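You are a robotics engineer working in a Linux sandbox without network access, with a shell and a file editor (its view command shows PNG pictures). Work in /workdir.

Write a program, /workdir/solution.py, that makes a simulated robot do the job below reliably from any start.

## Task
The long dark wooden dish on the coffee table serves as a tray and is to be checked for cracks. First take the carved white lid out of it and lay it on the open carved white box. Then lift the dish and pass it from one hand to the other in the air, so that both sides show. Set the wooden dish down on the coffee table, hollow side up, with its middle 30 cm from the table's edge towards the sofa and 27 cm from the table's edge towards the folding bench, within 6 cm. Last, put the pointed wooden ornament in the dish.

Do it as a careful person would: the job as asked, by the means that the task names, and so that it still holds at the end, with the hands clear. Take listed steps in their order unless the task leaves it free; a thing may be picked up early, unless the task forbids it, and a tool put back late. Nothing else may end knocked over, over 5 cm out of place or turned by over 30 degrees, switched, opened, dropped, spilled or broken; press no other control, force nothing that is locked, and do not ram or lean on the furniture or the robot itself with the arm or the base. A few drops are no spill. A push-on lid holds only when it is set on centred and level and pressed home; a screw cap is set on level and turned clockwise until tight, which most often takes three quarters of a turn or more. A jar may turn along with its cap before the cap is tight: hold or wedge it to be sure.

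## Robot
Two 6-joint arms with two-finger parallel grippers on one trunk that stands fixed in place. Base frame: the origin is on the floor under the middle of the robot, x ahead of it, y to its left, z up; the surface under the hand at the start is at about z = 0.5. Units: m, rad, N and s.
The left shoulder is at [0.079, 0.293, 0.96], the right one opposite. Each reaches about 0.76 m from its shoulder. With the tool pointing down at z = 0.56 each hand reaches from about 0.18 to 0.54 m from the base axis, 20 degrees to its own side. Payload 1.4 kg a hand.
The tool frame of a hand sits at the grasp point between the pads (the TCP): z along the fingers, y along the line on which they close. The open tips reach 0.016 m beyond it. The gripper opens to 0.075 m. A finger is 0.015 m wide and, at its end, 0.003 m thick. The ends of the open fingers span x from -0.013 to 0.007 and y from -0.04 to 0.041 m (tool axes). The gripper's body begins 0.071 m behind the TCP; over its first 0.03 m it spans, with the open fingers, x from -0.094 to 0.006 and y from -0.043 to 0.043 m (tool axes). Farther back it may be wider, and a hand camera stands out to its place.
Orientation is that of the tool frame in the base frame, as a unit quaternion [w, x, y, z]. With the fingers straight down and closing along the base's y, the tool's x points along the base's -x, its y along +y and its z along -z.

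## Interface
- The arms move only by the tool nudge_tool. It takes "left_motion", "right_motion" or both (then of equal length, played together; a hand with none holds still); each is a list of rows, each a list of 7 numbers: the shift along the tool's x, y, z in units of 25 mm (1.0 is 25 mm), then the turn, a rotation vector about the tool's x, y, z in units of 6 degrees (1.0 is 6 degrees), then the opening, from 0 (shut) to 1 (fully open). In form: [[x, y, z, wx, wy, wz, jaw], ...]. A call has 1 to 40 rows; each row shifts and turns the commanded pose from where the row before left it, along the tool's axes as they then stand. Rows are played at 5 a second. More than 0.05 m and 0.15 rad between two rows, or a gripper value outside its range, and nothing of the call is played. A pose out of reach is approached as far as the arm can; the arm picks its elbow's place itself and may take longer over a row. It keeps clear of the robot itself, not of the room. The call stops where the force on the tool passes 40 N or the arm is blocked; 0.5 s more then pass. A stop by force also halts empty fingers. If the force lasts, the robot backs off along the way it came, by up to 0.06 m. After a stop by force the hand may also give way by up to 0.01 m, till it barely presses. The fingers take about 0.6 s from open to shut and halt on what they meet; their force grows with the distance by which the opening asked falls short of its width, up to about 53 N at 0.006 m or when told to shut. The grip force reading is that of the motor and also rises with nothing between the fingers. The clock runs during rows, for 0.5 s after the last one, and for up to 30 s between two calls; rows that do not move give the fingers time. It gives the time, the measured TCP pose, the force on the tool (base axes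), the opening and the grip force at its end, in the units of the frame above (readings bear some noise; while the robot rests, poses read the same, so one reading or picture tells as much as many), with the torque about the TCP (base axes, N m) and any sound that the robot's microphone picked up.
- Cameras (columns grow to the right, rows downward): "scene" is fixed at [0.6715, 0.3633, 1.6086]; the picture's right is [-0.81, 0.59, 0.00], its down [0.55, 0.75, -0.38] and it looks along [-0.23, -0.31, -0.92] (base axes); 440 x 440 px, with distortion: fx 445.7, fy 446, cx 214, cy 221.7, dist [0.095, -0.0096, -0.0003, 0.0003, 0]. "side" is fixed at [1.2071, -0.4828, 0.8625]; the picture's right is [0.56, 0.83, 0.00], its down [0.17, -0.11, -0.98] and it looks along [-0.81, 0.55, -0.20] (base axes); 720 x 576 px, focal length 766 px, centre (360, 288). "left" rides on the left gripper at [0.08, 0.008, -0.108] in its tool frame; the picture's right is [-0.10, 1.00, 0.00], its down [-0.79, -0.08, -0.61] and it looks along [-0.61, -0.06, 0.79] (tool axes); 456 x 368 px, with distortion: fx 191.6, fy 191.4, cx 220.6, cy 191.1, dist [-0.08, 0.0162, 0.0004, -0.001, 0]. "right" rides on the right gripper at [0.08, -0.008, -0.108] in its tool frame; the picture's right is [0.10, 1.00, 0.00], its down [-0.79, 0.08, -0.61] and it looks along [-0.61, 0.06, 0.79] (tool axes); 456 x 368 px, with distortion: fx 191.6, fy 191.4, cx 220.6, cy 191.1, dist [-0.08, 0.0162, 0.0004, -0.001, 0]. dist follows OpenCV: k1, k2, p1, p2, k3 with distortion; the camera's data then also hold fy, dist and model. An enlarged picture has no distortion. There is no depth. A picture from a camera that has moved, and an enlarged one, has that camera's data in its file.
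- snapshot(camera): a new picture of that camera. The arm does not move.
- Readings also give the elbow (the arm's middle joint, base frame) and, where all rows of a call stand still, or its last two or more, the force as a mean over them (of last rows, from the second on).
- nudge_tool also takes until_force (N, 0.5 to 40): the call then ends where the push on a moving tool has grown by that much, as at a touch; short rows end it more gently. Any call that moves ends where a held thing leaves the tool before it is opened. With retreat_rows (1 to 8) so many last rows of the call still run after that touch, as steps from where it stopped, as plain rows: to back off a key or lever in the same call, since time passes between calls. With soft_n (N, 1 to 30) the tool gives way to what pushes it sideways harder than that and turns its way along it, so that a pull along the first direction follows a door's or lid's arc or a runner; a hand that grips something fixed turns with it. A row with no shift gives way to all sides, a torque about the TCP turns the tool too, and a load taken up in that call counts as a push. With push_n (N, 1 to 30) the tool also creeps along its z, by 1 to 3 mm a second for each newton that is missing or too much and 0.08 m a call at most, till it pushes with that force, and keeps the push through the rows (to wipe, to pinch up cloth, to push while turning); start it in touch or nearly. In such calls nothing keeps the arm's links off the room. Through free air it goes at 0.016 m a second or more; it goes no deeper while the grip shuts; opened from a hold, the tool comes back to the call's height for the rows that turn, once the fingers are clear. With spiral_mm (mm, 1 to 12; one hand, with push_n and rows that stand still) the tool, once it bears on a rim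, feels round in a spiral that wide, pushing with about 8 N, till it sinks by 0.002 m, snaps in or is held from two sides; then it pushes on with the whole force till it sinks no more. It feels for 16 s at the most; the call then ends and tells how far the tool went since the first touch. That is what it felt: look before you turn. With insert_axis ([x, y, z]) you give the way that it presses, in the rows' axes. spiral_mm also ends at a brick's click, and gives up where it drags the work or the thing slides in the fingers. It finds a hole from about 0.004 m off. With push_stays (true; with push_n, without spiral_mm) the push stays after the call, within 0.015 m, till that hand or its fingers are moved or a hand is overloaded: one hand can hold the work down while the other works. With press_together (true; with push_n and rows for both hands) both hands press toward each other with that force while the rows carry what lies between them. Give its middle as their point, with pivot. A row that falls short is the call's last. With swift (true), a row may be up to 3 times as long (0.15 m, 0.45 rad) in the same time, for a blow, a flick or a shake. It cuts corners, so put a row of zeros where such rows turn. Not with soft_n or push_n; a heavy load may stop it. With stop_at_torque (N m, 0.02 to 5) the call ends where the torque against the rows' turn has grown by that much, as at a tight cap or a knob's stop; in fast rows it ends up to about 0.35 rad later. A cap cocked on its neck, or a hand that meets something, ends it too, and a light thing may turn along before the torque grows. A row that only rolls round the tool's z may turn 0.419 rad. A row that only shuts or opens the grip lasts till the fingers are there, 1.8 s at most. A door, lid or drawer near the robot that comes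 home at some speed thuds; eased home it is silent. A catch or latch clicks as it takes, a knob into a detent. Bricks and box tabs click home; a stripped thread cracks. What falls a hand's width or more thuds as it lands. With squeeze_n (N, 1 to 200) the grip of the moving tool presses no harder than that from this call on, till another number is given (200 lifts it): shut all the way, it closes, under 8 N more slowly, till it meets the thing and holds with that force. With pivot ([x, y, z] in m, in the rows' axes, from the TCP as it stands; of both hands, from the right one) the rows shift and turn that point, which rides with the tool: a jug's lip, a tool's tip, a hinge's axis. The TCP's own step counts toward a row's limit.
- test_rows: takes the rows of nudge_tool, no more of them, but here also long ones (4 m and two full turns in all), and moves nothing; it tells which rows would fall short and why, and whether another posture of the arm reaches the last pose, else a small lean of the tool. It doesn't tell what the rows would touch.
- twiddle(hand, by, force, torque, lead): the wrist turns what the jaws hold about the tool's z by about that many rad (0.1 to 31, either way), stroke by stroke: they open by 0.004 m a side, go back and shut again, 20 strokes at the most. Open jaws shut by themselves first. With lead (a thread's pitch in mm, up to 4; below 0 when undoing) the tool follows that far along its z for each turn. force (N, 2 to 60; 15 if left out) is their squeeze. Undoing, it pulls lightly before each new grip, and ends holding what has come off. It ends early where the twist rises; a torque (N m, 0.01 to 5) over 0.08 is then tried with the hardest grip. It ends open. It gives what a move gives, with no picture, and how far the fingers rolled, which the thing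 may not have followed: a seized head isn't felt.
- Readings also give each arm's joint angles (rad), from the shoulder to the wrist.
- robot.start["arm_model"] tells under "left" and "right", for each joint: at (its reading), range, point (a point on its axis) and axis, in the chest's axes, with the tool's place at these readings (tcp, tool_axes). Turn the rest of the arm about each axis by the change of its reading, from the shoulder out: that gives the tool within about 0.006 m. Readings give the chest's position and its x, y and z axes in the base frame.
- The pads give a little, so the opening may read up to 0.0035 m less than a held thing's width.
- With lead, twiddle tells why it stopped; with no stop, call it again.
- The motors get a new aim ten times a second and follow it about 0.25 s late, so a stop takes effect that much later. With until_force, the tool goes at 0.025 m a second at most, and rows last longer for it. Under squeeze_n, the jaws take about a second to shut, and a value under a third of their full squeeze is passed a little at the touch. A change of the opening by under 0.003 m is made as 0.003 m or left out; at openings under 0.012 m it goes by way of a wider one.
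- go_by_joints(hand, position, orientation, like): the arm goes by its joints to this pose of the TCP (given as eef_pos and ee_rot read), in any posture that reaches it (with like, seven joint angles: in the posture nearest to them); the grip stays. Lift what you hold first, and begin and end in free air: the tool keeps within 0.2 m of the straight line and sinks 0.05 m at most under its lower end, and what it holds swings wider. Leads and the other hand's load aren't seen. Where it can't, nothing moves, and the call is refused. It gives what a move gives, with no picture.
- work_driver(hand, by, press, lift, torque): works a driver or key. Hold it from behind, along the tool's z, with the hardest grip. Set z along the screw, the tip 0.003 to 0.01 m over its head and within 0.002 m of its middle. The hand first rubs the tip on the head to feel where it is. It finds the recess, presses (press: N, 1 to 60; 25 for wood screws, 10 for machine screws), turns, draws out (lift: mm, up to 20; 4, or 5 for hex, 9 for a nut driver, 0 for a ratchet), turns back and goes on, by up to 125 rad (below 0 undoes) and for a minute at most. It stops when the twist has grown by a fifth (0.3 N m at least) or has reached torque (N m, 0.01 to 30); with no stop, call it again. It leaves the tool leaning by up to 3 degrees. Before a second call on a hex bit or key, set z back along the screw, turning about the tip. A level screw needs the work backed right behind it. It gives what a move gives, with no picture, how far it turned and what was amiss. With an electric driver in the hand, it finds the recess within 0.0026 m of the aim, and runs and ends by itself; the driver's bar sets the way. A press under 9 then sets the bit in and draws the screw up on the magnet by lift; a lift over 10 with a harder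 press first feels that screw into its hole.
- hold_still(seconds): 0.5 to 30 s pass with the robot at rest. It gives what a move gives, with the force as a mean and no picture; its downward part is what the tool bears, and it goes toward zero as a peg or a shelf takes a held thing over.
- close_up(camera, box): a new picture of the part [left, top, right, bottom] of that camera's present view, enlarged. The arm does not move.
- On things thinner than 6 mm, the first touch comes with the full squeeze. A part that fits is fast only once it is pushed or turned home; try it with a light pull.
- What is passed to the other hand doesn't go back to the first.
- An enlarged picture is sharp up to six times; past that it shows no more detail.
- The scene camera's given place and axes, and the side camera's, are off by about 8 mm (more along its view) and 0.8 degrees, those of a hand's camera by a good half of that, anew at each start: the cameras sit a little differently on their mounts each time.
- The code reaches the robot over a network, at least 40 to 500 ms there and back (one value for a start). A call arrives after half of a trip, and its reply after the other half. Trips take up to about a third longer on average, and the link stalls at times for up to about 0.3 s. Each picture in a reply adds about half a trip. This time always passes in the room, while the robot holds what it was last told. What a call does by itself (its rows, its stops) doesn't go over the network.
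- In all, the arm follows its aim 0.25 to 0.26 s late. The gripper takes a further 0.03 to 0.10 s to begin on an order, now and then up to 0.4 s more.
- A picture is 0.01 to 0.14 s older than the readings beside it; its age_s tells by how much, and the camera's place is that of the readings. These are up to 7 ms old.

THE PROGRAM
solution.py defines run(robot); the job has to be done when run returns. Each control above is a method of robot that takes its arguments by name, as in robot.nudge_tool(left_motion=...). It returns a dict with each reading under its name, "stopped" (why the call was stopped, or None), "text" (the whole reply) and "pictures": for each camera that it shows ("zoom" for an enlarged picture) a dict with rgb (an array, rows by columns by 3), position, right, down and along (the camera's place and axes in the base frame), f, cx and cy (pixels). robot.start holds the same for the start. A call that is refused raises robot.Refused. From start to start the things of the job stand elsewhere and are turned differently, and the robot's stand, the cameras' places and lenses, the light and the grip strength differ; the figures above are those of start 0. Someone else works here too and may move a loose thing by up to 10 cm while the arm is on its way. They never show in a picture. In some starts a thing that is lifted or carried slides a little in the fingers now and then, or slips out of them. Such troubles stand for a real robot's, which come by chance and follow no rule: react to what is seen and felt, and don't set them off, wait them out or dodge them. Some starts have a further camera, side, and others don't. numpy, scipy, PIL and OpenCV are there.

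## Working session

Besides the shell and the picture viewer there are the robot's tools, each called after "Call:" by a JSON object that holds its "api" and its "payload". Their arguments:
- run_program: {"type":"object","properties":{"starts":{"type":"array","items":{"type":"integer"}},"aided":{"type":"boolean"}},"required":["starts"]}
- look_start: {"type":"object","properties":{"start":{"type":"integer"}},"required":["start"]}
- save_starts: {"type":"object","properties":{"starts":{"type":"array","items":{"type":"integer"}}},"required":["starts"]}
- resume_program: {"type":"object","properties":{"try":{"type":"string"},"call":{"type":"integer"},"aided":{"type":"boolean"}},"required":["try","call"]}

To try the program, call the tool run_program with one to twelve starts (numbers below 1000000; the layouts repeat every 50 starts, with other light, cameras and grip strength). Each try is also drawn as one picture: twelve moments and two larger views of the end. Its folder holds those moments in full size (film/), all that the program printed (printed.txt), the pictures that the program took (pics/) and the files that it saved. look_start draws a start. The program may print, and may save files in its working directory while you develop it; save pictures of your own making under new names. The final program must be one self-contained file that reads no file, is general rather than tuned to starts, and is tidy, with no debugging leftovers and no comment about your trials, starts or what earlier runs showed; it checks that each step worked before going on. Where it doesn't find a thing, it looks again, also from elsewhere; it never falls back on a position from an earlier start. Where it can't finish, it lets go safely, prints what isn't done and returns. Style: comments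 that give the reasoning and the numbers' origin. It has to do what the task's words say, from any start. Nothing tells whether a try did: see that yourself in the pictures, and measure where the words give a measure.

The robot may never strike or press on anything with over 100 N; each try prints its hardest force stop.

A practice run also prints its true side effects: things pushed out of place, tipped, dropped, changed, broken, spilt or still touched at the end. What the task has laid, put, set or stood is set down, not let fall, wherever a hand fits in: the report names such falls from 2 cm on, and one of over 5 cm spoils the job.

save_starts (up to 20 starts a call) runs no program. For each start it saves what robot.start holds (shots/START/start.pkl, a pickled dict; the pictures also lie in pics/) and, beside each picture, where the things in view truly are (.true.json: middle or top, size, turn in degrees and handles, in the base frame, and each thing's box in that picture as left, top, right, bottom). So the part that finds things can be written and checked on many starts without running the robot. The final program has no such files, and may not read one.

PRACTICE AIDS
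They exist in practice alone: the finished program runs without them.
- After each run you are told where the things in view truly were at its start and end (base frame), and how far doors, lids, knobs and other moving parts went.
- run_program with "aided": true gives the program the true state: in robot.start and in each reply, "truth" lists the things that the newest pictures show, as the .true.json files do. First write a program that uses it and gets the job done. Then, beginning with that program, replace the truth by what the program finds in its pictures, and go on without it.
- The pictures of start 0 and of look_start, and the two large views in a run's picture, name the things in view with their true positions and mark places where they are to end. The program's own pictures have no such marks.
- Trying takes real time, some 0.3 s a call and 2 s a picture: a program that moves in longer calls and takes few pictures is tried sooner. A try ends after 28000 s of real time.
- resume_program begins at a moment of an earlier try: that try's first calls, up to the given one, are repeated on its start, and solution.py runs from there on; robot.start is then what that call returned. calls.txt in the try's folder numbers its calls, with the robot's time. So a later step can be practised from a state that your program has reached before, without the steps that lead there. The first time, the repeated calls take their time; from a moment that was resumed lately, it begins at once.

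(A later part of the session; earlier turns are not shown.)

```bash
cd /workdir; wc -l src/*.py; cat src/p8_job.py
```

```text
   98 src/p1_geometry.py
  193 src/p2_shapes.py
  324 src/p3_vision.py
   72 src/p4_linkage.py
  174 src/p5_arm.py
  204 src/p6_room.py
  236 src/p7_hands.py
  349 src/p8_job.py
 1650 total


# --------------------------------------------------------------------------------------
# The job.
# --------------------------------------------------------------------------------------

def lid_grip(quarter, tilt, under):
    """The tool in the lid's frame: across two edges, leaning about the line of closing,
    its tips so far under the plate."""
    R = turn(Z, 90 * quarter) @ turn(Y, -tilt) @ DOWN
    return pose(-under * Z - R @ FINGERTIP, R)


def dish_grip(x, y, bearing, flip):
    """The tool in the dish's frame: one finger on the wall at (x, y) and one under it, both
    pointing along a bearing. `flip` tells which finger is on top."""
    slopes = [(dish_surface(x + a, y + b) - dish_surface(x - a, y - b)) / 2e-4 for a, b in 1e-4 * np.eye(2)]
    along = turn(Z, bearing) @ X
    R = axes_from(along + Z * (along[:2] @ slopes), flip * np.array([-slopes[0], -slopes[1], 1]))
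    return pose((x, y, dish_surface(x, y) - DISH_WALL / 2) - R @ PAD, R)


HALF_TURN = pose(R=turn(Z, 180))  # the dish is the same both ways round
DISH_GAPS = (EMPTY, 0.016)  # its wall is 5 mm thick, and curved between flat pads
DISH_OPEN, DISH_LOOSE = 0.05, 0.022  # the fingers' gap at its ends or in the air, and near the table


def end_grips():
    """Grips on the dish's raised ends, which leave room for a hand, with their merits."""
    for end, bearing, flip in product((np.eye(4), HALF_TURN), (0, -15, 15, -30, 30), (1, -1)):
        yield 1 - abs(bearing) / 60, end @ dish_grip(-0.192, 0, bearing, flip)


def side_grips():
    """Grips on a side, clear of the feet. The nearer the middle, the less torque they bear."""
    for x, oblique, flip in product((-0.075, -0.025, 0, 0.025, 0.075), (-30, -15, 0, 15, 30), (1, -1)):
        yield 1 - 4 * abs(x) - abs(oblique) / 300, dish_grip(x, dish_half_width(x) - 0.014, oblique - 90, flip)


def ornament_grips(upright):
    """Merit, tool pose in the ornament's frame, and the gaps that it may shut to. The flat
    faces are pinched above the ball; at the end of the arm's reach, askew by their edges.
    The narrow sides are taken where they run parallel, with the tool so far over that the
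    point stays 8 mm off the hand's body."""
    for half_turn in (0, 180):
        for askew, tilt in product((0, -20, 20, -40, 40), range(0, 71, 7)) if upright else ():
            if not askew or tilt > 50:
                R = turn(Z, half_turn + askew) @ turn(Y, -tilt) @ DOWN
                yield 0.2 if askew else 1.0, pose((0.007, 0, 0.108) - R @ PAD, R), (0.025, 0.06 if askew else 0.035)
        for tilt in range(58, 80, 4) if upright else range(50, 131, 10):
            R = turn(Z, half_turn + 90) @ turn(Y, -tilt) @ DOWN
            yield 0.6, pose((0.005, 0, 0.081 if upright else 0.066) - R @ (PAD + 0.011 * Z), R), (0.055, 0.069)


class Job(Hands):

    def __init__(self, robot):
        super().__init__(robot)
        self.passed = False

    # ---- the lid

    def lid_on_box(self):
        """Centred within 8 mm and square within 12 degrees, it covers the opening."""
        own = inv(self.room.things["box"]) @ self.room.things["lid"]
        return np.hypot(*own[:2, 3]) < 0.008 and abs((heading(own) + 45) % 90 - 45) < 12

    def plan_lid(self, arms):
        lid, seat = self.room.things["lid"], self.room.things["box"] @ pose(BOX_HIGH * Z)
        # In the dish there are 6 mm of room under its edges, on the table or the box none.
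        under = 0.003 if over_dish(apply(inv(self.room.things["dish"]), [lid[:3, 3]]))[0] else -0.001
        plans = []
        for arm, quarter, tilt in product(arms, range(4), range(0, 61, 3)):
            grip = lid_grip(quarter, tilt, under)
            pick = self.comfort(arm, [lid @ grip, raised(lid @ grip, 0.08)], skip=("dish", "table", "box"))
            # The fingers have 3.5 mm to spare on each side. The arm lands within 1 mm across
            # its own plane, but only within 4 mm along it.
            outward = unit((lid[:3, 3] - arm.linkage.base) * (1, 1, 0))
            pick *= 1 - 0.8 * ((lid @ grip)[:3, 1] @ outward) ** 4
            if pick > 0 and self.clearance(arm, raised(lid @ grip, 0.012), JAW) > 0:
                for spin in range(4):
                    place = seat @ pose(R=turn(Z, 90 * spin))
                    put = self.comfort(arm, [place @ grip, raised(place @ grip, 0.08)], skip=("box",))
                    plans.append((pick * put * (1 - abs(tilt - 24) / 100), arm, grip, place))
        return best_of(plans, "no hand reaches both lid and box")

    def lay_lid(self):
        lid = self.room.things["lid"]
        arm, grip, seat = self.plan_lid(self.arms)
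        arm.grip(JAW)
        self.travel(arm, raised(lid @ grip, 0.08))
        self.register(arm, "lid", 0.045, 6)
        _, grip, seat = self.plan_lid([arm])  # the arm now knows how far it has to stretch
        say("lid tilt", round(180 - lean(grip)))  #DBG
        for _ in range(3):
            arm.move(raised(lid @ grip, 0.025))
            self.register(arm, "lid", 0.015, 3)
            arm.settle(raised(lid @ grip, 0.014))
            arm.move(lid @ grip, GENTLE, boldness=0.9)
            say("at lid", six(inv(lid @ grip) @ arm.pose))  #DBG
            if arm.pose[2, 3] < (lid @ grip)[2, 3] + 0.005:
                break
        else:
            raise Setback("a finger keeps landing on the lid")
        self.take(arm, "lid", grip, (0.063, 0.0705))
        arm.move(raised(lid @ grip, 0.04), GENTLE)
        self.check_load(arm)
        self.travel(arm, arm.load.tool_for(raised(seat, 0.075)))  # from here the whole rim shows
        self.register(arm, "box", 0.025, 3)
        self.offset = arm.offset * (1, 1, 0)
        arm.move(arm.load.tool_for(raised(seat, 0.025)))
        self.check_load(arm)
        arm.move(arm.load.tool_for(raised(seat, 0.012)), GENTLE)
        # Pressed on the rim, the soft arm would slide 5 mm outward; so the plug only just touches.
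        arm.settle(arm.load.tool_for(raised(seat, 0.005)))
        say("at seat", six(inv(seat) @ arm.pose @ arm.load.held))  #DBG
        self.release(arm)
        arm.move(raised(arm.pose, 0.04), GENTLE)

    # ---- the dish

    def dish_goal(self):
        """30 cm from the table's edge on the sofa's side (ahead), 27 cm from the bench's (left)."""
        return apply(self.room.table, (TABLE_HALF[0] - 0.30, TABLE_HALF[1] - 0.27, 0))

    def dish_in_place(self):
        """Of the 6 cm allowed, 1.5 cm are kept for the error of measuring."""
        return level_distance(self.room.things["dish"], pose(self.dish_goal())) < 0.045

    def dish_landings(self, arm, grips):
        """Merit, grip and pose for the ways to set the dish down, best first. Its side is
        only 36 mm high, so it may come down on the far edge of its feet, which keeps the
        hand off the table."""
        things, landings = self.room.things, []
        dish = things.pop("dish")
        for yaw, shift in product(range(0, 360, 10), (0, 0.015)):
            goal = on_table(*(self.dish_goal() + shift * Y), yaw)
            fits = min(1.0, self.room.clearance(apply(goal, DISH.corners), skip=("table",)) / 0.035)
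            ways = []
            for (merit, grip), roll in product(grips, (3, 8)) if fits > 0.3 else ():
                side = np.sign(np.round(grip[1, 3], 1 if abs(grip[0, 3]) > 0.15 else 3))
                place = goal @ about(-0.037 * side * Y, turn(X, roll * side))
                tool = place @ grip
                score = self.comfort(arm, [tool, backed(tool, 0.05), raised(tool, 0.1)], DISH_LOOSE, ("table",))
                if score > 0:
                    low = self.room.clearance(*arm.body(tool, DISH_LOOSE))
                    score = min(score, fits, 0.5 + low / 0.012)
                    ways.append((score * (merit - roll / 50 - 8 * shift), grip, place))
            if ways:  # the ornament must still be within reach afterwards
                things["dish"] = goal
                later = max((plan[0] for plan in self.ornament_plans()), default=0)
                del things["dish"]
                landings += [(way[0] * np.clip(later / 0.6, 0.02, 1), *way[1:]) for way in ways]
        things["dish"] = dish
        return sorted((way for way in landings if way[0] > 0), key=lambda way: -way[0])

    def dish_picks(self, arm, grips, gap):
        """The grips by which an arm can lift the dish from where it stands."""
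        for merit, grip in grips:
            tool = self.room.things["dish"] @ grip
            score = self.comfort(arm, [tool, backed(tool, 0.06), raised(tool, 0.12)], gap, ("dish", "table"))
            if score > 0 and self.clearance(arm, tool, gap, ("dish",)) > 0:
                yield score * merit, grip

    def plan_pass(self, giver, taker):
        """The giver's grip, the dish's pose for the passing, the taker's grip, and the landing."""
        dish = self.room.things["dish"]
        first, = best_of(self.dish_picks(giver, end_grips(), DISH_OPEN), "no end of the dish is within reach")
        meetings = []
        for x, y, z, yaw in product((0.46, 0.52, 0.58), (-0.12, -0.06, 0, 0.06, 0.12), (0.69, 0.73),
                                    range(10, 100, 10)):
            meeting = on_table(x, y, z, yaw) @ (HALF_TURN if first[0, 3] > 0 else np.eye(4))
            tool = meeting @ first
            score = self.comfort(giver, [tool, backed(tool, 0.07)], DISH_OPEN, ("dish",), Load("dish", inv(first)))
            if score > 0.3:
                meetings.append((score * (1 - apart(meeting, dish)[0] / 2), meeting))
        plans = []
        for merit, grip, place in self.dish_landings(taker, list(side_grips()))[:40]:
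            if plans and merit < max(plan[0] for plan in plans):
                break
            for (score, meeting), flipped in product(meetings, (np.eye(4), HALF_TURN)):
                tool = meeting @ flipped @ grip
                score = min(score, self.comfort(taker, [tool, backed(tool, 0.09)], DISH_OPEN, ("dish",)))
                if score > 0.2:
                    gap = self.separation(giver.body(meeting @ first, DISH_OPEN), taker.body(tool, DISH_OPEN))
                    plans.append((merit * min(score, gap / 0.05, 1), meeting, flipped @ grip, place @ flipped))
        return first, *best_of(plans, "no way to pass the dish and set it down")

    def take_dish(self, arm, grip, gap):
        """Look from above first, against the table; then along the wall, for its height."""
        grasp = self.room.things["dish"] @ grip
        arm.grip(gap)
        rise = max(up for up in (0, 0.04, 0.08) if up == 0 or arm.ease(raised(backed(grasp, 0.08), up)) > 0.1)
        self.travel(arm, raised(backed(grasp, 0.08), rise))
        self.register(arm, "dish", 0.045, 5)
        arm.move(backed(grasp, 0.055))
        self.register(arm, "dish", 0.015, 2)
        arm.move(backed(grasp, 0.045), GENTLE)
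        arm.move(grasp, GENTLE)
        self.take(arm, "dish", grip, DISH_GAPS)
        # The pads give, so the dish droops by about 5 degrees once they bear its weight.
        pad, dish = apply(arm.pose, PAD), arm.pose @ arm.load.held
        arm.load.held = inv(arm.pose) @ about(pad, turn(np.cross(Z, dish[:3, 3] - pad), 5)) @ dish

    def lift_dish(self, arm):
        arm.move(arm.load.tool_for(raised(arm.load.home, 0.07)), 2 * GENTLE)
        self.check_load(arm)

    def land_dish(self, arm, place):
        self.carry_to(arm, raised(place, 0.045))
        self.lower(arm, 0.09, 0.008)
        side_view(self, place[:3, 3], 0.3)  #DBG
        self.release(arm, DISH_LOOSE)
        self.back_off(arm)

    def show_underside(self, arm, place):
        """Turn the dish about its length till it hangs from the hand with its underside
        leaning upward. Hanging, it cannot swivel out of the grip."""
        grip, plans = inv(arm.load.held), []
        sense = np.sign(grip[1, 3])
        for back, high, yaw, angle in product((0, 0.05, 0.1), (0.2, 0.24, 0.28), range(-40, 61, 20), (110, 95, 75)):
            level = on_table(place[0, 3] - back, place[1, 3] - 0.05, TABLE_Z + high, heading(place) + yaw)
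            tools = [level @ about(grip[:3, 3], turn(X, sense * a)) @ grip for a in np.linspace(0, angle, 5)]
            score = min(0.8, self.comfort(arm, tools, arm.gap, load=arm.load))
            plans.append((score * angle / 110 * (1 - back - high - abs(yaw) / 500), tools[0], tools[-1]))
        level, turned = best_of(plans, "no room to turn the dish")
        say("show", six(level @ arm.load.held), round(apart(level, turned)[1]))  #DBG
        self.travel(arm, level)
        arm.move(turned, BRISK)
        side_view(self, turned[:3, 3], 0.35)  #DBG
        arm.move(level, BRISK)
        self.check_load(arm)

    def pass_dish(self):
        """The right hand lifts it by an end and the left takes it over by a side."""
        giver, taker = self.right, self.left
        first, meeting, second, place = self.plan_pass(giver, taker)
        say("dish plan", six(first), "meet", six(meeting)[[0, 1, 2, 5]], "second", six(second)[:2], "place", six(place)[:2], round(heading(place)), round(lean(place)))  #DBG
        self.take_dish(giver, first, DISH_OPEN)
        self.lift_dish(giver)
        self.carry_to(giver, meeting)
        self.room.things["dish"] = giver.pose @ giver.load.held
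        self.take_dish(taker, second, DISH_OPEN)
        taker.load.home, taker.load.gap = place, DISH_LOOSE
        side_view(self, meeting[:3, 3], 0.35)  #DBG
        self.release(giver)
        self.back_off(giver)
        self.park(giver)
        del self.room.things["dish"]
        self.check_load(taker)
        self.show_underside(taker, place)
        self.passed = True
        self.land_dish(taker, place)

    def move_dish(self):
        """Put the dish right. It stays with the left hand, to which it was passed."""
        arm = self.left
        sides = [(merit / 2, half @ grip) for merit, grip in side_grips() for half in (np.eye(4), HALF_TURN)]
        grips = [*self.dish_picks(arm, end_grips(), DISH_OPEN), *self.dish_picks(arm, sides, DISH_LOOSE)]
        landings = self.dish_landings(arm, [(0.3 + merit, grip) for merit, grip in grips])
        grip, place = best_of(landings, "the left hand cannot reach the dish")
        self.take_dish(arm, grip, DISH_OPEN if abs(grip[0, 3]) > 0.15 else DISH_LOOSE)
        self.lift_dish(arm)
        self.land_dish(arm, place)

    # ---- the ornament

    def ornament_in_dish(self):
        own = apply(inv(self.room.things["dish"]) @ self.room.things["ornament"], ORNAMENT.corners)
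        return over_dish(own[own[:, 2] < own[:, 2].min() + 0.06], 0.005).all()

    def ornament_plans(self):
        """It goes to the middle of the dish as it is, upright or lying, with its width across.
        So it stands firmly on both slopes, and if it ever fell it would stay in the dish."""
        ornament = self.room.things["ornament"]
        rest = max(ORNAMENT_RESTS, key=lambda rest: rest[2, :3] @ ornament[2, :3])
        for arm, (merit, grip, gaps) in product(self.arms, ornament_grips(rest is ORNAMENT_RESTS[0])):
            tool = ornament @ grip
            pick = self.comfort(arm, [tool, backed(tool, 0.07), raised(tool, 0.08)], skip=("ornament",))
            for yaw, askew in product((90, -90), (0, -12, 12)) if pick > 0 else ():
                place = self.room.things["dish"] @ on_table(0, 0, dish_surface(0.015, 0.035), yaw + askew) @ rest
                tool = place @ grip
                put = self.comfort(arm, [tool, backed(tool, 0.07), backed(raised(tool, 0.03), 0.08)], skip=("ornament",))
                yield merit * min(pick, put) * (1 - abs(askew) / 60), arm, grip, gaps, place

    def put_ornament(self):
        arm, grip, gaps, place = best_of(self.ornament_plans(), "no hand reaches both ornament and dish")
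        say("ornament plan", arm.name, "tilt", round(180 - lean(grip)), gaps)  #DBG
        grasp = self.room.things["ornament"] @ grip
        arm.grip(JAW)
        self.travel(arm, backed(grasp, 0.11))
        if self.register(arm, "ornament", 0.045, 6, MIRRORED):  # from above, both ways look alike
            grip, place = MIRRORED @ grip, place @ HALF_TURN
        arm.move(backed(grasp, 0.06))
        self.register(arm, "ornament", 0.02, 3)
        arm.settle(backed(grasp, 0.05))
        arm.move(grasp, GENTLE)
        self.take(arm, "ornament", grip, gaps)
        arm.move(raised(grasp, 0.04), 2 * GENTLE)
        self.check_load(arm)
        self.travel(arm, backed(arm.load.tool_for(raised(place, 0.03)), 0.08))  # from here the dish shows
        self.register(arm, "dish", 0.025, 3)
        self.check_load(arm)
        arm.move(arm.load.tool_for(raised(place, 0.025)))
        arm.settle(arm.load.tool_for(raised(place, 0.015)))
        self.lower(arm, 0.04, 0.005)
        side_view(self, place[:3, 3], 0.2)  #DBG
        self.release(arm)
        side_view(self, place[:3, 3], 0.2)  #DBG
        self.back_off(arm)

    # ---- the whole

    def open_steps(self):
        """What the last look at the table shows to be left, in order."""
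        steps = [(self.lid_on_box(), self.lay_lid, "the lid is not on the box"),
                 (self.passed, self.pass_dish, "the dish has not been passed from hand to hand"),
                 (self.dish_in_place(), self.move_dish, "the dish is not at its place"),
                 (self.ornament_in_dish(), self.put_ornament, "the ornament is not in the dish")]
        return [(step, lack) for done, step, lack in steps if not done]

    def work(self):
        """Look, do the first open step, look again. That checks each step, and it makes good
        whatever slipped or was moved. Four rounds do the job if nothing goes amiss."""
        lacking, troubled = ["nothing could be done"], False
        for arm in self.arms:
            self.park(arm)
            arm.find_camera()
        for _ in range(14):
            try:
                if troubled:
                    self.free_hands()
                self.survey()
                steps, troubled = self.open_steps(), False
                lacking = [lack for _, lack in steps]
                if not steps:
                    break
                say("STEP", steps[0][0].__name__)  #DBG
                steps[0][0]()
            except Setback as setback:
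                say("SETBACK", setback)  #DBG
                print("Setback:", setback)
                troubled = True
        return lacking


def run(robot):
    lacking = Job(robot).work()
    print("Not done: " + "; ".join(lacking) if lacking else "Done.")
```

```bash
cd /workdir; cat src/p7_hands.py
```

```text
# --------------------------------------------------------------------------------------
# Moving about, looking, taking and setting down with the hands.
# --------------------------------------------------------------------------------------

FINGERTIP = np.array([0.0024, 0, 0.016])  # the middle of the fingers' ends, in the tool's frame
PAD = np.array([-0.005, 0, -0.002])  # the middle of the pads' last 35 mm
EMPTY = 0.002  # fingers that shut closer than this hold nothing
# The share of its outline that must meet edges in a hand's picture. Much of the dish's
# lies against shadow; a match on clutter gets about half of this.
ENOUGH = {"lid": 0.6, "box": 0.5, "dish": 0.3, "ornament": 0.5}


class Load:
    """A thing in the fingers: its pose in the tool's frame, the gap that frees it, and
    where it can be set down if the step has to be given up."""

    def __init__(self, name, held, gap=JAW, home=None):
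        self.name, self.shape, self.held, self.gap, self.home = name, SHAPES[name], held, gap, home

    def tool_for(self, T):
        return T @ inv(self.held)


def best_of(plans, complaint):
    """Of plans that begin with their score, the rest of the best one."""
    score, *plan = max(plans, key=lambda plan: plan[0], default=(-1,))
    if score < 0:
        raise Setback(complaint)
    say("plan score", round(score, 2))  #DBG
    return plan


class Hands:
    """Both arms, and moves that keep them clear of the things on the table."""

    def __init__(self, robot):
        self.link = Link(robot)
        self.room, self.camera = Room(), FixedCamera(self.link)
        self.arms = self.right, self.left = Arm(self.link, "right"), Arm(self.link, "left")
        self.offset = np.zeros(3)  # the part of the arms' offsets that is the fixed camera's

    def comfort(self, arm, poses, gap=JAW, skip=(), load=None):
        """How well the worst of some poses suits: 1 is ample, that is 0.4 rad from the
        limits and 20 mm from things, and below 0 won't do."""
        least = min(1.0, *((arm.ease(T) - 0.03) / 0.37 for T in poses))
        for T in poses:
            if least > 0:
                least = min(least, self.clearance(arm, T, gap, skip, load) / 0.02)
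        return least

    def clearance(self, arm, T, gap, skip=(), load=None):
        least = self.room.clearance(*arm.body(T, gap), skip)
        if load:
            least = min(least, self.room.clearance(apply(T @ load.held, load.shape.corners), 0.0, skip))
        return least

    @staticmethod
    def separation(one, another):
        """The gap between two bodies, each given as points and their radii."""
        distances, nearest = cKDTree(one[0]).query(another[0])
        return np.min(distances - one[1][nearest] - another[1])

    def travel(self, arm, goal):
        """Go up, across and down, no higher than it takes to pass 40 mm from everything.
        A load is carried slowly and, if the joints allow, without tilting on the way."""
        other, routes = self.right if arm is self.left else self.left, []
        beside = other.body(other.pose, other.gap)
        heights = sorted(product((0, 0.04, 0.08, 0.13, 0.19, 0.26), repeat=2), key=sum)
        for straight, (up, down) in product((True, False) if arm.load else (False,), heights):
            a, b = raised(arm.pose, up), raised(goal, down)
            way = arm.way(a, b, np.linspace(0, 1, 17), straight)
            if min(arm.ease(T) for T in way[0 if up else 1:]) > min(0.05, arm.ease(arm.pose)):
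                room = min(self.clearance(arm, T, arm.gap, load=arm.load) for T in way)
                room = min(room, *(self.separation(beside, arm.body(T, arm.gap)) for T in way[::2]))
                routes.append((room - 0.01, straight, up, down, a, b))
                if room > 0.04:
                    break
        straight, up, down, a, b = best_of(routes, f"the {arm.name} arm has no free way")
        say(arm.name, "travel", straight, up, down)  #DBG
        if up:
            arm.move(a)
        arm.move(b, STEADY if arm.load else BRISK, straight)
        if down:
            arm.move(goal)

    def parking(self, arm):
        """Beside the table, where the arm hides nothing from the fixed camera."""
        side = 1 if arm is self.left else -1
        goal = pose((0.2, 0.55 * side, 0.88), turn(Z, 60 * side) @ turn(Y, 20) @ DOWN)
        return shifted(goal @ pose(R=arm.skew), arm.offset)

    def parked(self, arm):
        return apart(arm.pose, self.parking(arm))[0] < 0.03

    def park(self, arm):
        if not self.parked(arm):
            self.travel(arm, self.parking(arm))

    def survey(self):
        """Find all things with the fixed camera. What it misses, a hand's camera looks for
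        from above the table's one half and then the other."""
        for arm in self.arms:
            self.park(arm)
            arm.forget(self.offset)
        if self.room.table is None:
            self.room.table = self.camera.find_table()
        missing = self.room.search(self.camera.look, list(SHAPES))
        for arm, side in ((self.left, 1), (self.right, -1)):
            if missing:
                over = apply(self.room.table, (-0.12, 0.2 * side, 0.35))
                self.travel(arm, pose(over, turn(Y, -8) @ DOWN))  # the table shows beside the fingers
                found, = self.sight(arm, TABLE, [self.room.table], 0.05, 3)
                if found.share > 0.3:
                    arm.is_at(self.room.table @ inv(found.T) @ arm.pose)
                missing = self.room.search(arm.look, missing)
                self.park(arm)
                arm.forget(self.offset)
        if missing:
            raise Setback("not found: " + ", ".join(missing))

    def sight(self, arm, shape, guesses, reach, slack):
        """Fit a shape in a hand's picture, within `reach` m and `slack` degrees of each guess."""
        middle, fits = apply(guesses[0], shape.middle), []
        view = arm.look(middle, shape.radius + reach)
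        if arm.load:
            view.hide(arm.load.shape, arm.pose @ arm.load.held, 4)
        towards = unit(middle - view.eye)
        for guess in guesses:
            poses = [shifted(about(middle, turn(Z, angle)) @ guess, towards * depth)
                     for angle in (-slack, 0, slack) for depth in np.linspace(-0.6, 0.6, 5) * reach]
            fits.append(settle_on(view, shape, poses, reach, max(0.0009, shape.radius / 100),
                                  (reach / 3,) * 3 + (slack / 2,) * 3, keep=10, level=False,
                                  prior=guess, pivot=arm.pose[:3, 3]))
            found = fits[-1]  #DBG
            say(arm.name, "sees", name_of(shape), six(found.T @ inv(guess))[3:], ((found.T - guess)[:3, 3] * 1000).round(1), f"{found.share:.2f}", found.count)  #DBG
            if found.share >= max(f.share for f in fits): show(view, shape, found.T, name_of(shape), guess)  #DBG
        return fits

    def register(self, arm, name, reach, slack, or_turned=None):
        """Correct the arm's belief so that a thing which it sees is where it is known to be.
        If that takes more than `reach` m, it is the thing that has been moved. Returns
        whether the thing fits clearly better when turned as `or_turned` tells."""
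        guesses = [self.room.things[name]]
        guesses += [] if or_turned is None else [guesses[0] @ or_turned]
        fits = self.sight(arm, SHAPES[name], guesses, reach, slack)
        turned = int(fits[-1].share > fits[0].share + 0.06)
        truly = guesses[turned] @ inv(fits[turned].T) @ arm.pose
        if fits[turned].share < ENOUGH[name] or level_distance(truly, arm.pose) > reach:
            raise Setback(f"the {name} is not seen where it was")
        self.room.things[name] = guesses[turned]
        arm.is_at(truly)
        say("   offset", (arm.offset * 1000).round(1), "skew", six(pose(R=arm.skew))[3:])  #DBG
        return turned

    def take(self, arm, name, grip, gaps):
        """Shut the fingers, and see by their gap that they hold the thing."""
        before = arm.opening * JAW
        arm.grip(0)
        say("gap", arm.gap, arm.reading("grip_force"))  #DBG
        if not gaps[0] < arm.gap < gaps[1]:
            arm.grip(before)
            raise Setback(f"the {arm.name} hand missed the {name}")
        arm.load = Load(name, inv(grip), before, self.room.things.pop(name))

    def check_load(self, arm):
        """See how the load lies now. It may have slid, or swivelled between the pads."""
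        shape, held = arm.load.shape, arm.load.held
        if arm.gap < EMPTY:
            raise Setback(f"the {arm.load.name} has slipped out")
        guess, pad = arm.pose @ held, apply(arm.pose, PAD)
        if shape is DISH:  # the hand's own camera sees it edge on
            view = self.camera.look(apply(guess, shape.middle), shape.radius + 0.05)
            poses = [about(pad, turn(Z, angle)) @ guess for angle in range(-24, 25, 3)]
            found = settle_on(view, shape, poses, 0.035, 0.0025, (0.02, 0.02, 0.004, 1.5, 1.5, 15),
                              keep=6, prior=guess, pivot=pad)
        else:
            view = arm.look(apply(guess, shape.middle), shape.radius + 0.01)
            poses = [arm.pose @ about(PAD, turn(Y, angle)) @ held for angle in range(-16, 17, 4)]
            found = settle_on(view, shape, poses, 0.012, 0.0009, (0.004,) * 3 + (3,) * 3,
                              keep=10, level=False, prior=guess, pivot=pad)
        say(arm.name, "holds", six(pose(-PAD) @ inv(arm.pose) @ found.T @ inv(held) @ pose(PAD)), f"{found.share:.2f}", found.count, arm.gap)  #DBG
        show(view, shape, found.T, "held" + arm.load.name, arm.pose @ held)  #DBG
        if found.share > 0.3:
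            arm.load.held = inv(arm.pose) @ found.T

    def carry_to(self, arm, T):
        """Bring the load to a pose; the second go makes up for what it slid and sagged."""
        self.travel(arm, arm.load.tool_for(T))
        self.check_load(arm)
        if arm.ease(arm.load.tool_for(T)) > 0.03:
            arm.move(arm.load.tool_for(T))

    def lower(self, arm, most, short):
        """Sink in 5 mm steps till the hand has fallen `short` m behind its aim: the load
        then rests. The arm is so soft that 10 mm mean only some 4 N; its force reading,
        with 5 N of friction in it, could not tell that."""
        start, behind = arm.pose, 0.0
        while behind < short:
            before = arm.pose[2, 3]
            if start[2, 3] - before > most or arm.gap < EMPTY:
                raise Setback(f"the {arm.load.name} does not come to rest")
            arm.move(raised(start, before - start[2, 3] - 0.005), GENTLE, boldness=0.8)
            behind = max(0.0, behind + 0.004 - (before - arm.pose[2, 3]))
            say("   lower", round(arm.pose[2, 3], 4), round(behind, 4), arm.reading("wrist_force"))  #DBG
        arm.relieve(behind)

    def release(self, arm, gap=None):
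        """Open by a little first, so that the thing settles while the pads still guide it."""
        load, arm.load = arm.load, None
        self.room.things[load.name] = arm.pose @ load.held
        arm.grip(arm.gap + 0.005)
        arm.grip(gap or load.gap)

    def back_off(self, arm):
        """Draw the fingers out along their length, as far as the joints allow up to 70 mm."""
        least = min(0.03, arm.ease(arm.pose))
        for by in (0.07, 0.05, 0.03):
            if arm.ease(backed(arm.pose, by)) > least:
                return arm.move(backed(arm.pose, by), GENTLE)

    def free_hands(self):
        """After a setback: empty hands withdraw, and a load goes back to a safe place."""
        for arm in self.arms:
            if arm.load:
                arm.grip(0)
                arm.load = arm.load if arm.gap > EMPTY else None
        for arm in sorted(self.arms, key=lambda arm: arm.load is not None):
            if arm.load:
                self.carry_to(arm, raised(arm.load.home, 0.045))
                self.lower(arm, 0.09, 0.008)
                self.release(arm)
            if not self.parked(arm):
                self.back_off(arm)
                self.park(arm)
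```

```bash
cd /workdir; cat src/p4_linkage.py src/p5_arm.py
```

```text
# --------------------------------------------------------------------------------------
# The arms: joint angles for a pose, and the room that a hand takes.
# --------------------------------------------------------------------------------------

TRUNK = (0.172, 0.2, 0.88)  # the corner of the block that the arms refuse to enter, found with test_rows
# Balls (x, y, z, radius) round the last bend and the wrist motor, then, in the tool's frame,
# round the camera, the barrel's end and the hand's body.
BULK = np.array([(0, 0, 0, 0.045), (0, 0, 0, 0.04), (0.084, 0, -0.117, 0.025),
                 (-0.044, 0, -0.19, 0.035), (-0.044, 0, -0.07, 0.07)])


class Linkage:
    """An arm turns about the vertical, bends three times in that plane, then swings and
    rolls the hand. That has a closed solution; the lengths come from the robot's model."""

    def __init__(self, model, chest):
        self.used = [k for k, (low, high) in enumerate(model["range"]) if high > low]
        at, self.limits, points, axes = (np.array(model[key], float)[self.used]
                                         for key in ("at", "range", "point", "axis"))
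        self.at, self.points, self.axes = at, points + chest, unit(axes)
        self.tool = pose(np.add(model["tcp"], chest),
                         Rotation.from_matrix(np.transpose(model["tool_axes"])).as_matrix())
        self.base, shoulder, elbow, knuckle, swing, roll = self.points
        wrist = roll + self.axes[5] * ((swing - roll) @ self.axes[5])
        self.wrist = apply(inv(self.tool), wrist)
        self.shoulder = np.linalg.norm((shoulder - self.base)[:2]), shoulder[2]
        self.lengths = np.linalg.norm(np.diff([shoulder, elbow, knuckle, wrist], axis=0), axis=1)
        across = np.cross(Z, unit((wrist - self.base) * (1, 1, 0)))
        z = self.tool[:3, 2]
        self.signs = np.sign(np.sum(self.axes * [Z, across, across, across, np.cross(z, across), z], axis=1))
        self.zero = 0.0
        self.zero = at - self.solve(self.tool)[0]

    def solve(self, T):
        """Joint angles (rad), the places of elbow, last bend and wrist motor, and how
        much further (m) the arm could stretch; below 0 the pose is out of reach."""
        upper, fore, link = self.lengths
        x, y, z = T[:3, :3].T
        wrist = apply(T, self.wrist)
        azimuth = np.arctan2(wrist[1] - self.base[1], wrist[0] - self.base[0])
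        out = np.array([np.cos(azimuth), np.sin(azimuth), 0])
        across = np.array([-out[1], out[0], 0])
        pitch = np.arctan2(z @ out, z[2]) % (2 * np.pi)
        knuckle = wrist - link * (np.sin(pitch) * out + np.cos(pitch) * Z)
        shoulder = np.r_[(self.base + self.shoulder[0] * out)[:2], self.shoulder[1]]
        span = knuckle - shoulder
        reach = np.linalg.norm(span)
        bend = np.arccos(np.clip((reach ** 2 - upper ** 2 - fore ** 2) / (2 * upper * fore), -1, 1))
        lift = (np.arctan2(span @ out, span[2]) % (2 * np.pi)
                - np.arctan2(fore * np.sin(bend), upper + fore * np.cos(bend)))
        elbow = shoulder + upper * (np.sin(lift) * out + np.cos(lift) * Z)
        swing_axis = np.sin(pitch) * Z - np.cos(pitch) * out
        angles = np.array([azimuth, lift, bend, pitch - lift - bend, np.arcsin(np.clip(z @ across, -1, 1)),
                           np.arctan2(swing_axis @ y, -swing_axis @ x)])
        places = np.array([elbow, knuckle, wrist + 0.045 * swing_axis])
        return self.zero + self.signs * angles, places, upper + fore - reach

    def forward(self, angles):
        T = np.eye(4)
        for point, axis, angle in zip(self.points, self.axes, angles - self.at):
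            T = T @ about(point, from_rotvec(axis * angle))
        return T @ self.tool

    def ease(self, T):
        """How far a pose is from the arm's limits and the trunk, in rad; 0.1 m count as 1 rad.
        In the last 12 mm of its stretch the arm jerks and its force reading runs wild."""
        angles, places, spare = self.solve(T)
        beyond = np.maximum(np.abs(np.vstack([places[1:], apply(T, BULK[2:, :3])])) - TRUNK, 0)
        room = np.min(np.sqrt(np.sum(beyond ** 2, axis=1)) - BULK[:, 3])
        return min(*(angles - self.limits[:, 0]), *(self.limits[:, 1] - angles), 10 * min(spare - 0.012, room))


class Setback(Exception):
    """A step did not work out. The hands let go safely and the table is looked at anew."""


class Link:
    """The robot, with its newest readings."""

    def __init__(self, robot):
        self.robot, self.readings = robot, robot.start

    def nudge(self, **arguments):
        try:
            self.readings = self.robot.nudge_tool(**arguments)
        except self.robot.Refused as refusal:
            raise Setback(f"a move was refused: {refusal}") from refusal
        short = "out of reach" in self.readings["text"]  # that ends the call, but is no stop
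        return self.readings["stopped"] or (short and "out of reach")

    def picture(self, camera, box=None):
        if box is None:
            return View.of(self.robot.snapshot(camera=camera)["pictures"][camera])
        reply = self.robot.close_up(camera=camera, box=box)
        return View.of(reply["pictures"]["zoom"])


# A joint comes to rest this far (rad) short of its aim, whichever way it last went:
# half the dead band seen in the joint readings when a move is reversed.
FRICTION = np.array([4, 15, 10, 8, 7, 6]) / 1000
BRISK, STEADY, GENTLE = 0.03, 0.018, 0.005  # mean step of a row, m; 1 m goes with 3 rad


class Arm:
    """One arm. `read` is the tool's pose by the motors, `pose` the best belief of where it
    truly is among the things on the table."""

    def __init__(self, link, name):
        self.link, self.name = link, name
        start = link.robot.start
        self.linkage = Linkage(start["arm_model"][name], np.array(start["chest position"]))
        self.aim, self.opening = self.read, 1.0
        self.offset, self.skew = np.zeros(3), np.eye(3)
        self.load = None
        self.lens = View.of(start["pictures"][name])
        self.mount = inv(self.read) @ self.lens.camera

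    def reading(self, key):
        return self.link.readings[f"{self.name}_{key}"]

    @property
    def read(self):
        w, x, y, z = self.reading("ee_rot")
        return pose(self.reading("eef_pos"), Rotation.from_quat([x, y, z, w]).as_matrix())

    @property
    def pose(self):
        return shifted(self.read @ pose(R=self.skew), self.offset)

    @property
    def gap(self):
        return self.reading("finger_gap")

    def as_read(self, T):
        return shifted(T @ pose(R=self.skew.T), -self.offset)

    def is_at(self, T):
        """Take note that the tool is truly at T."""
        read = self.read
        self.offset, self.skew = T[:3, 3] - read[:3, 3], read[:3, :3].T @ T[:3, :3]

    def forget(self, offset):
        """Start afresh from an offset: the arm's own error changes with its posture."""
        self.offset, self.skew = offset, np.eye(3)

    def angles(self, T):
        return self.linkage.solve(self.as_read(T))[0]

    def ease(self, T):
        return self.linkage.ease(self.as_read(T))

    def way(self, A, B, shares, straight):
        """Poses from A to B, in a straight line or with all joints turning evenly."""
        if straight:
            return [between(A, B, share) for share in shares]
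        a, b = self.angles(A), self.angles(B)
        return [shifted(self.linkage.forward(a + share * (b - a)) @ pose(R=self.skew), self.offset)
                for share in shares]

    def move(self, goal, step=STEADY, straight=True, boldness=1.0):
        """Go to a pose, easing in and out, with each joint's aim leading by its friction.
        Any trailing beyond the friction comes from a load, and the aim keeps that too."""
        distance, angle = apart(self.pose, goal)
        count = int(np.ceil(max(distance, np.radians(angle) / 3) / step)) + 1
        shares = np.linspace(0, 1, count + 1)[1:]
        rest = self.angles(self.pose)
        lead = np.clip(self.linkage.solve(self.aim)[0] - rest, -FRICTION, FRICTION)
        aims = [self.linkage.forward(rest + lead)]
        for T in self.way(self.pose, goal, shares ** 2 * (3 - 2 * shares), straight):
            ahead = self.angles(T) - rest
            way = np.sign(ahead) * (np.abs(ahead) > FRICTION / 6)  # less is within its scatter
            lead = np.where(way, way * np.maximum(way * lead, boldness * FRICTION), lead)
            rest = rest + ahead * np.abs(way)
            aims.append(self.linkage.forward(rest + lead))
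        self._play(aims)

    def _play(self, aims):
        rows = []
        for A, B in zip(aims, aims[1:]):
            distance, angle = apart(A, B)
            parts = int(max(distance / 0.048, angle / 8.3)) + 1  # a row: 0.05 m, 8.6 degrees
            for k in range(parts):
                change = inv(between(A, B, k / parts)) @ between(A, B, (k + 1) / parts)
                rows.append([*(change[:3, 3] / 0.025).tolist(),
                             *(np.degrees(to_rotvec(change[:3, :3])) / 6).tolist(), self.opening])
        for first in range(0, len(rows), 40):
            stopped = self.link.nudge(**{f"{self.name}_motion": rows[first:first + 40]})
            if stopped:
                self.aim = self.read
                raise Setback(f"the {self.name} arm was stopped: {stopped}")
        self.aim = aims[-1]

    def settle(self, goal):
        """Go to a pose nearby. The joints stick and slip, so a move lands within about
        2 mm, 1 mm across the fingers; one that lands worse is corrected."""
        self.move(goal, GENTLE, boldness=0.9)
        for _ in range(5):
            miss = np.abs(apply(inv(goal), self.pose[:3, 3]))
            say("   settle", (apply(inv(goal), self.pose[:3, 3]) * 1000).round(1))  #DBG
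            if np.all(miss < (0.002, 0.0012, 0.002)):
                break
            if miss.max() > 0.009:
                raise Setback(f"something holds the {self.name} hand back")
            self.move(goal, GENTLE, boldness=0.6)

    def relieve(self, by):
        """Take back the depth by which the aim has been pushed into a support."""
        aim = self.aim
        self._play([aim, raised(aim, by)])
        self.aim = aim

    def grip(self, gap):
        self.opening = float(np.clip(gap / JAW, 0, 1))
        self._play([self.aim, self.aim])

    def body(self, T, gap):
        """Points on the hand and arm with the tool at T, and the radius around each."""
        elbow, knuckle, motor = self.linkage.solve(self.as_read(T))[1] + self.offset
        links = np.vstack([np.linspace(elbow, knuckle, 6), motor])
        hand = apply(T, hand_points(round(gap, 3)))
        return np.vstack([hand, links]), np.r_[np.zeros(len(hand)), np.full(6, 0.045), 0.04]

    def look(self, point=None, half=0.0):
        """A view from the hand without its own fingers, enlarged to `half` m round a point."""
        camera = self.pose @ self.mount
        box = None if point is None else frame_on(View(self.lens.rgb, camera, self.lens.K), point, half)
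        view = self.link.picture(self.name, box).placed(camera)
        view.hide(gripper_shape(self.gap), self.pose, int(view.K[0, 0] / 70))
        return view

    def find_camera(self):
        """The camera sits some mm off its stated place. Its view of the open fingers over
        the plain floor tells where it is from them, which is all that a grasp needs."""
        view = View(self.lens.rgb, self.mount, self.lens.K)
        view = self.link.picture(self.name, frame_on(view, np.zeros(3), 0.065)).placed(self.mount)
        view.hide(Shape([block(0.052, 0.1, -0.1, -0.05, -0.044)], 1.0), np.eye(4))
        fingers = Shape(finger_lofts(self.gap), 0.002, greyness, 0.2)
        poses = distinct(sweep(view, fingers, [np.eye(4)], 32, 0.002, level=False), 3, (0.002, 8))
        found = best_fit(view, fingers, poses, (0.004,) * 3 + (0.45,) * 3,
                         pivot=view.eye, prior=np.eye(4), spans=(8, 6, 4, 3))
        say(self.name, "fingers", six(found.T), f"{found.share:.2f}", found.count)  #DBG
        show(view, fingers, found.T, "fingers")  #DBG
        if found.share > 0.4:
            self.mount = inv(found.T) @ self.mount
```

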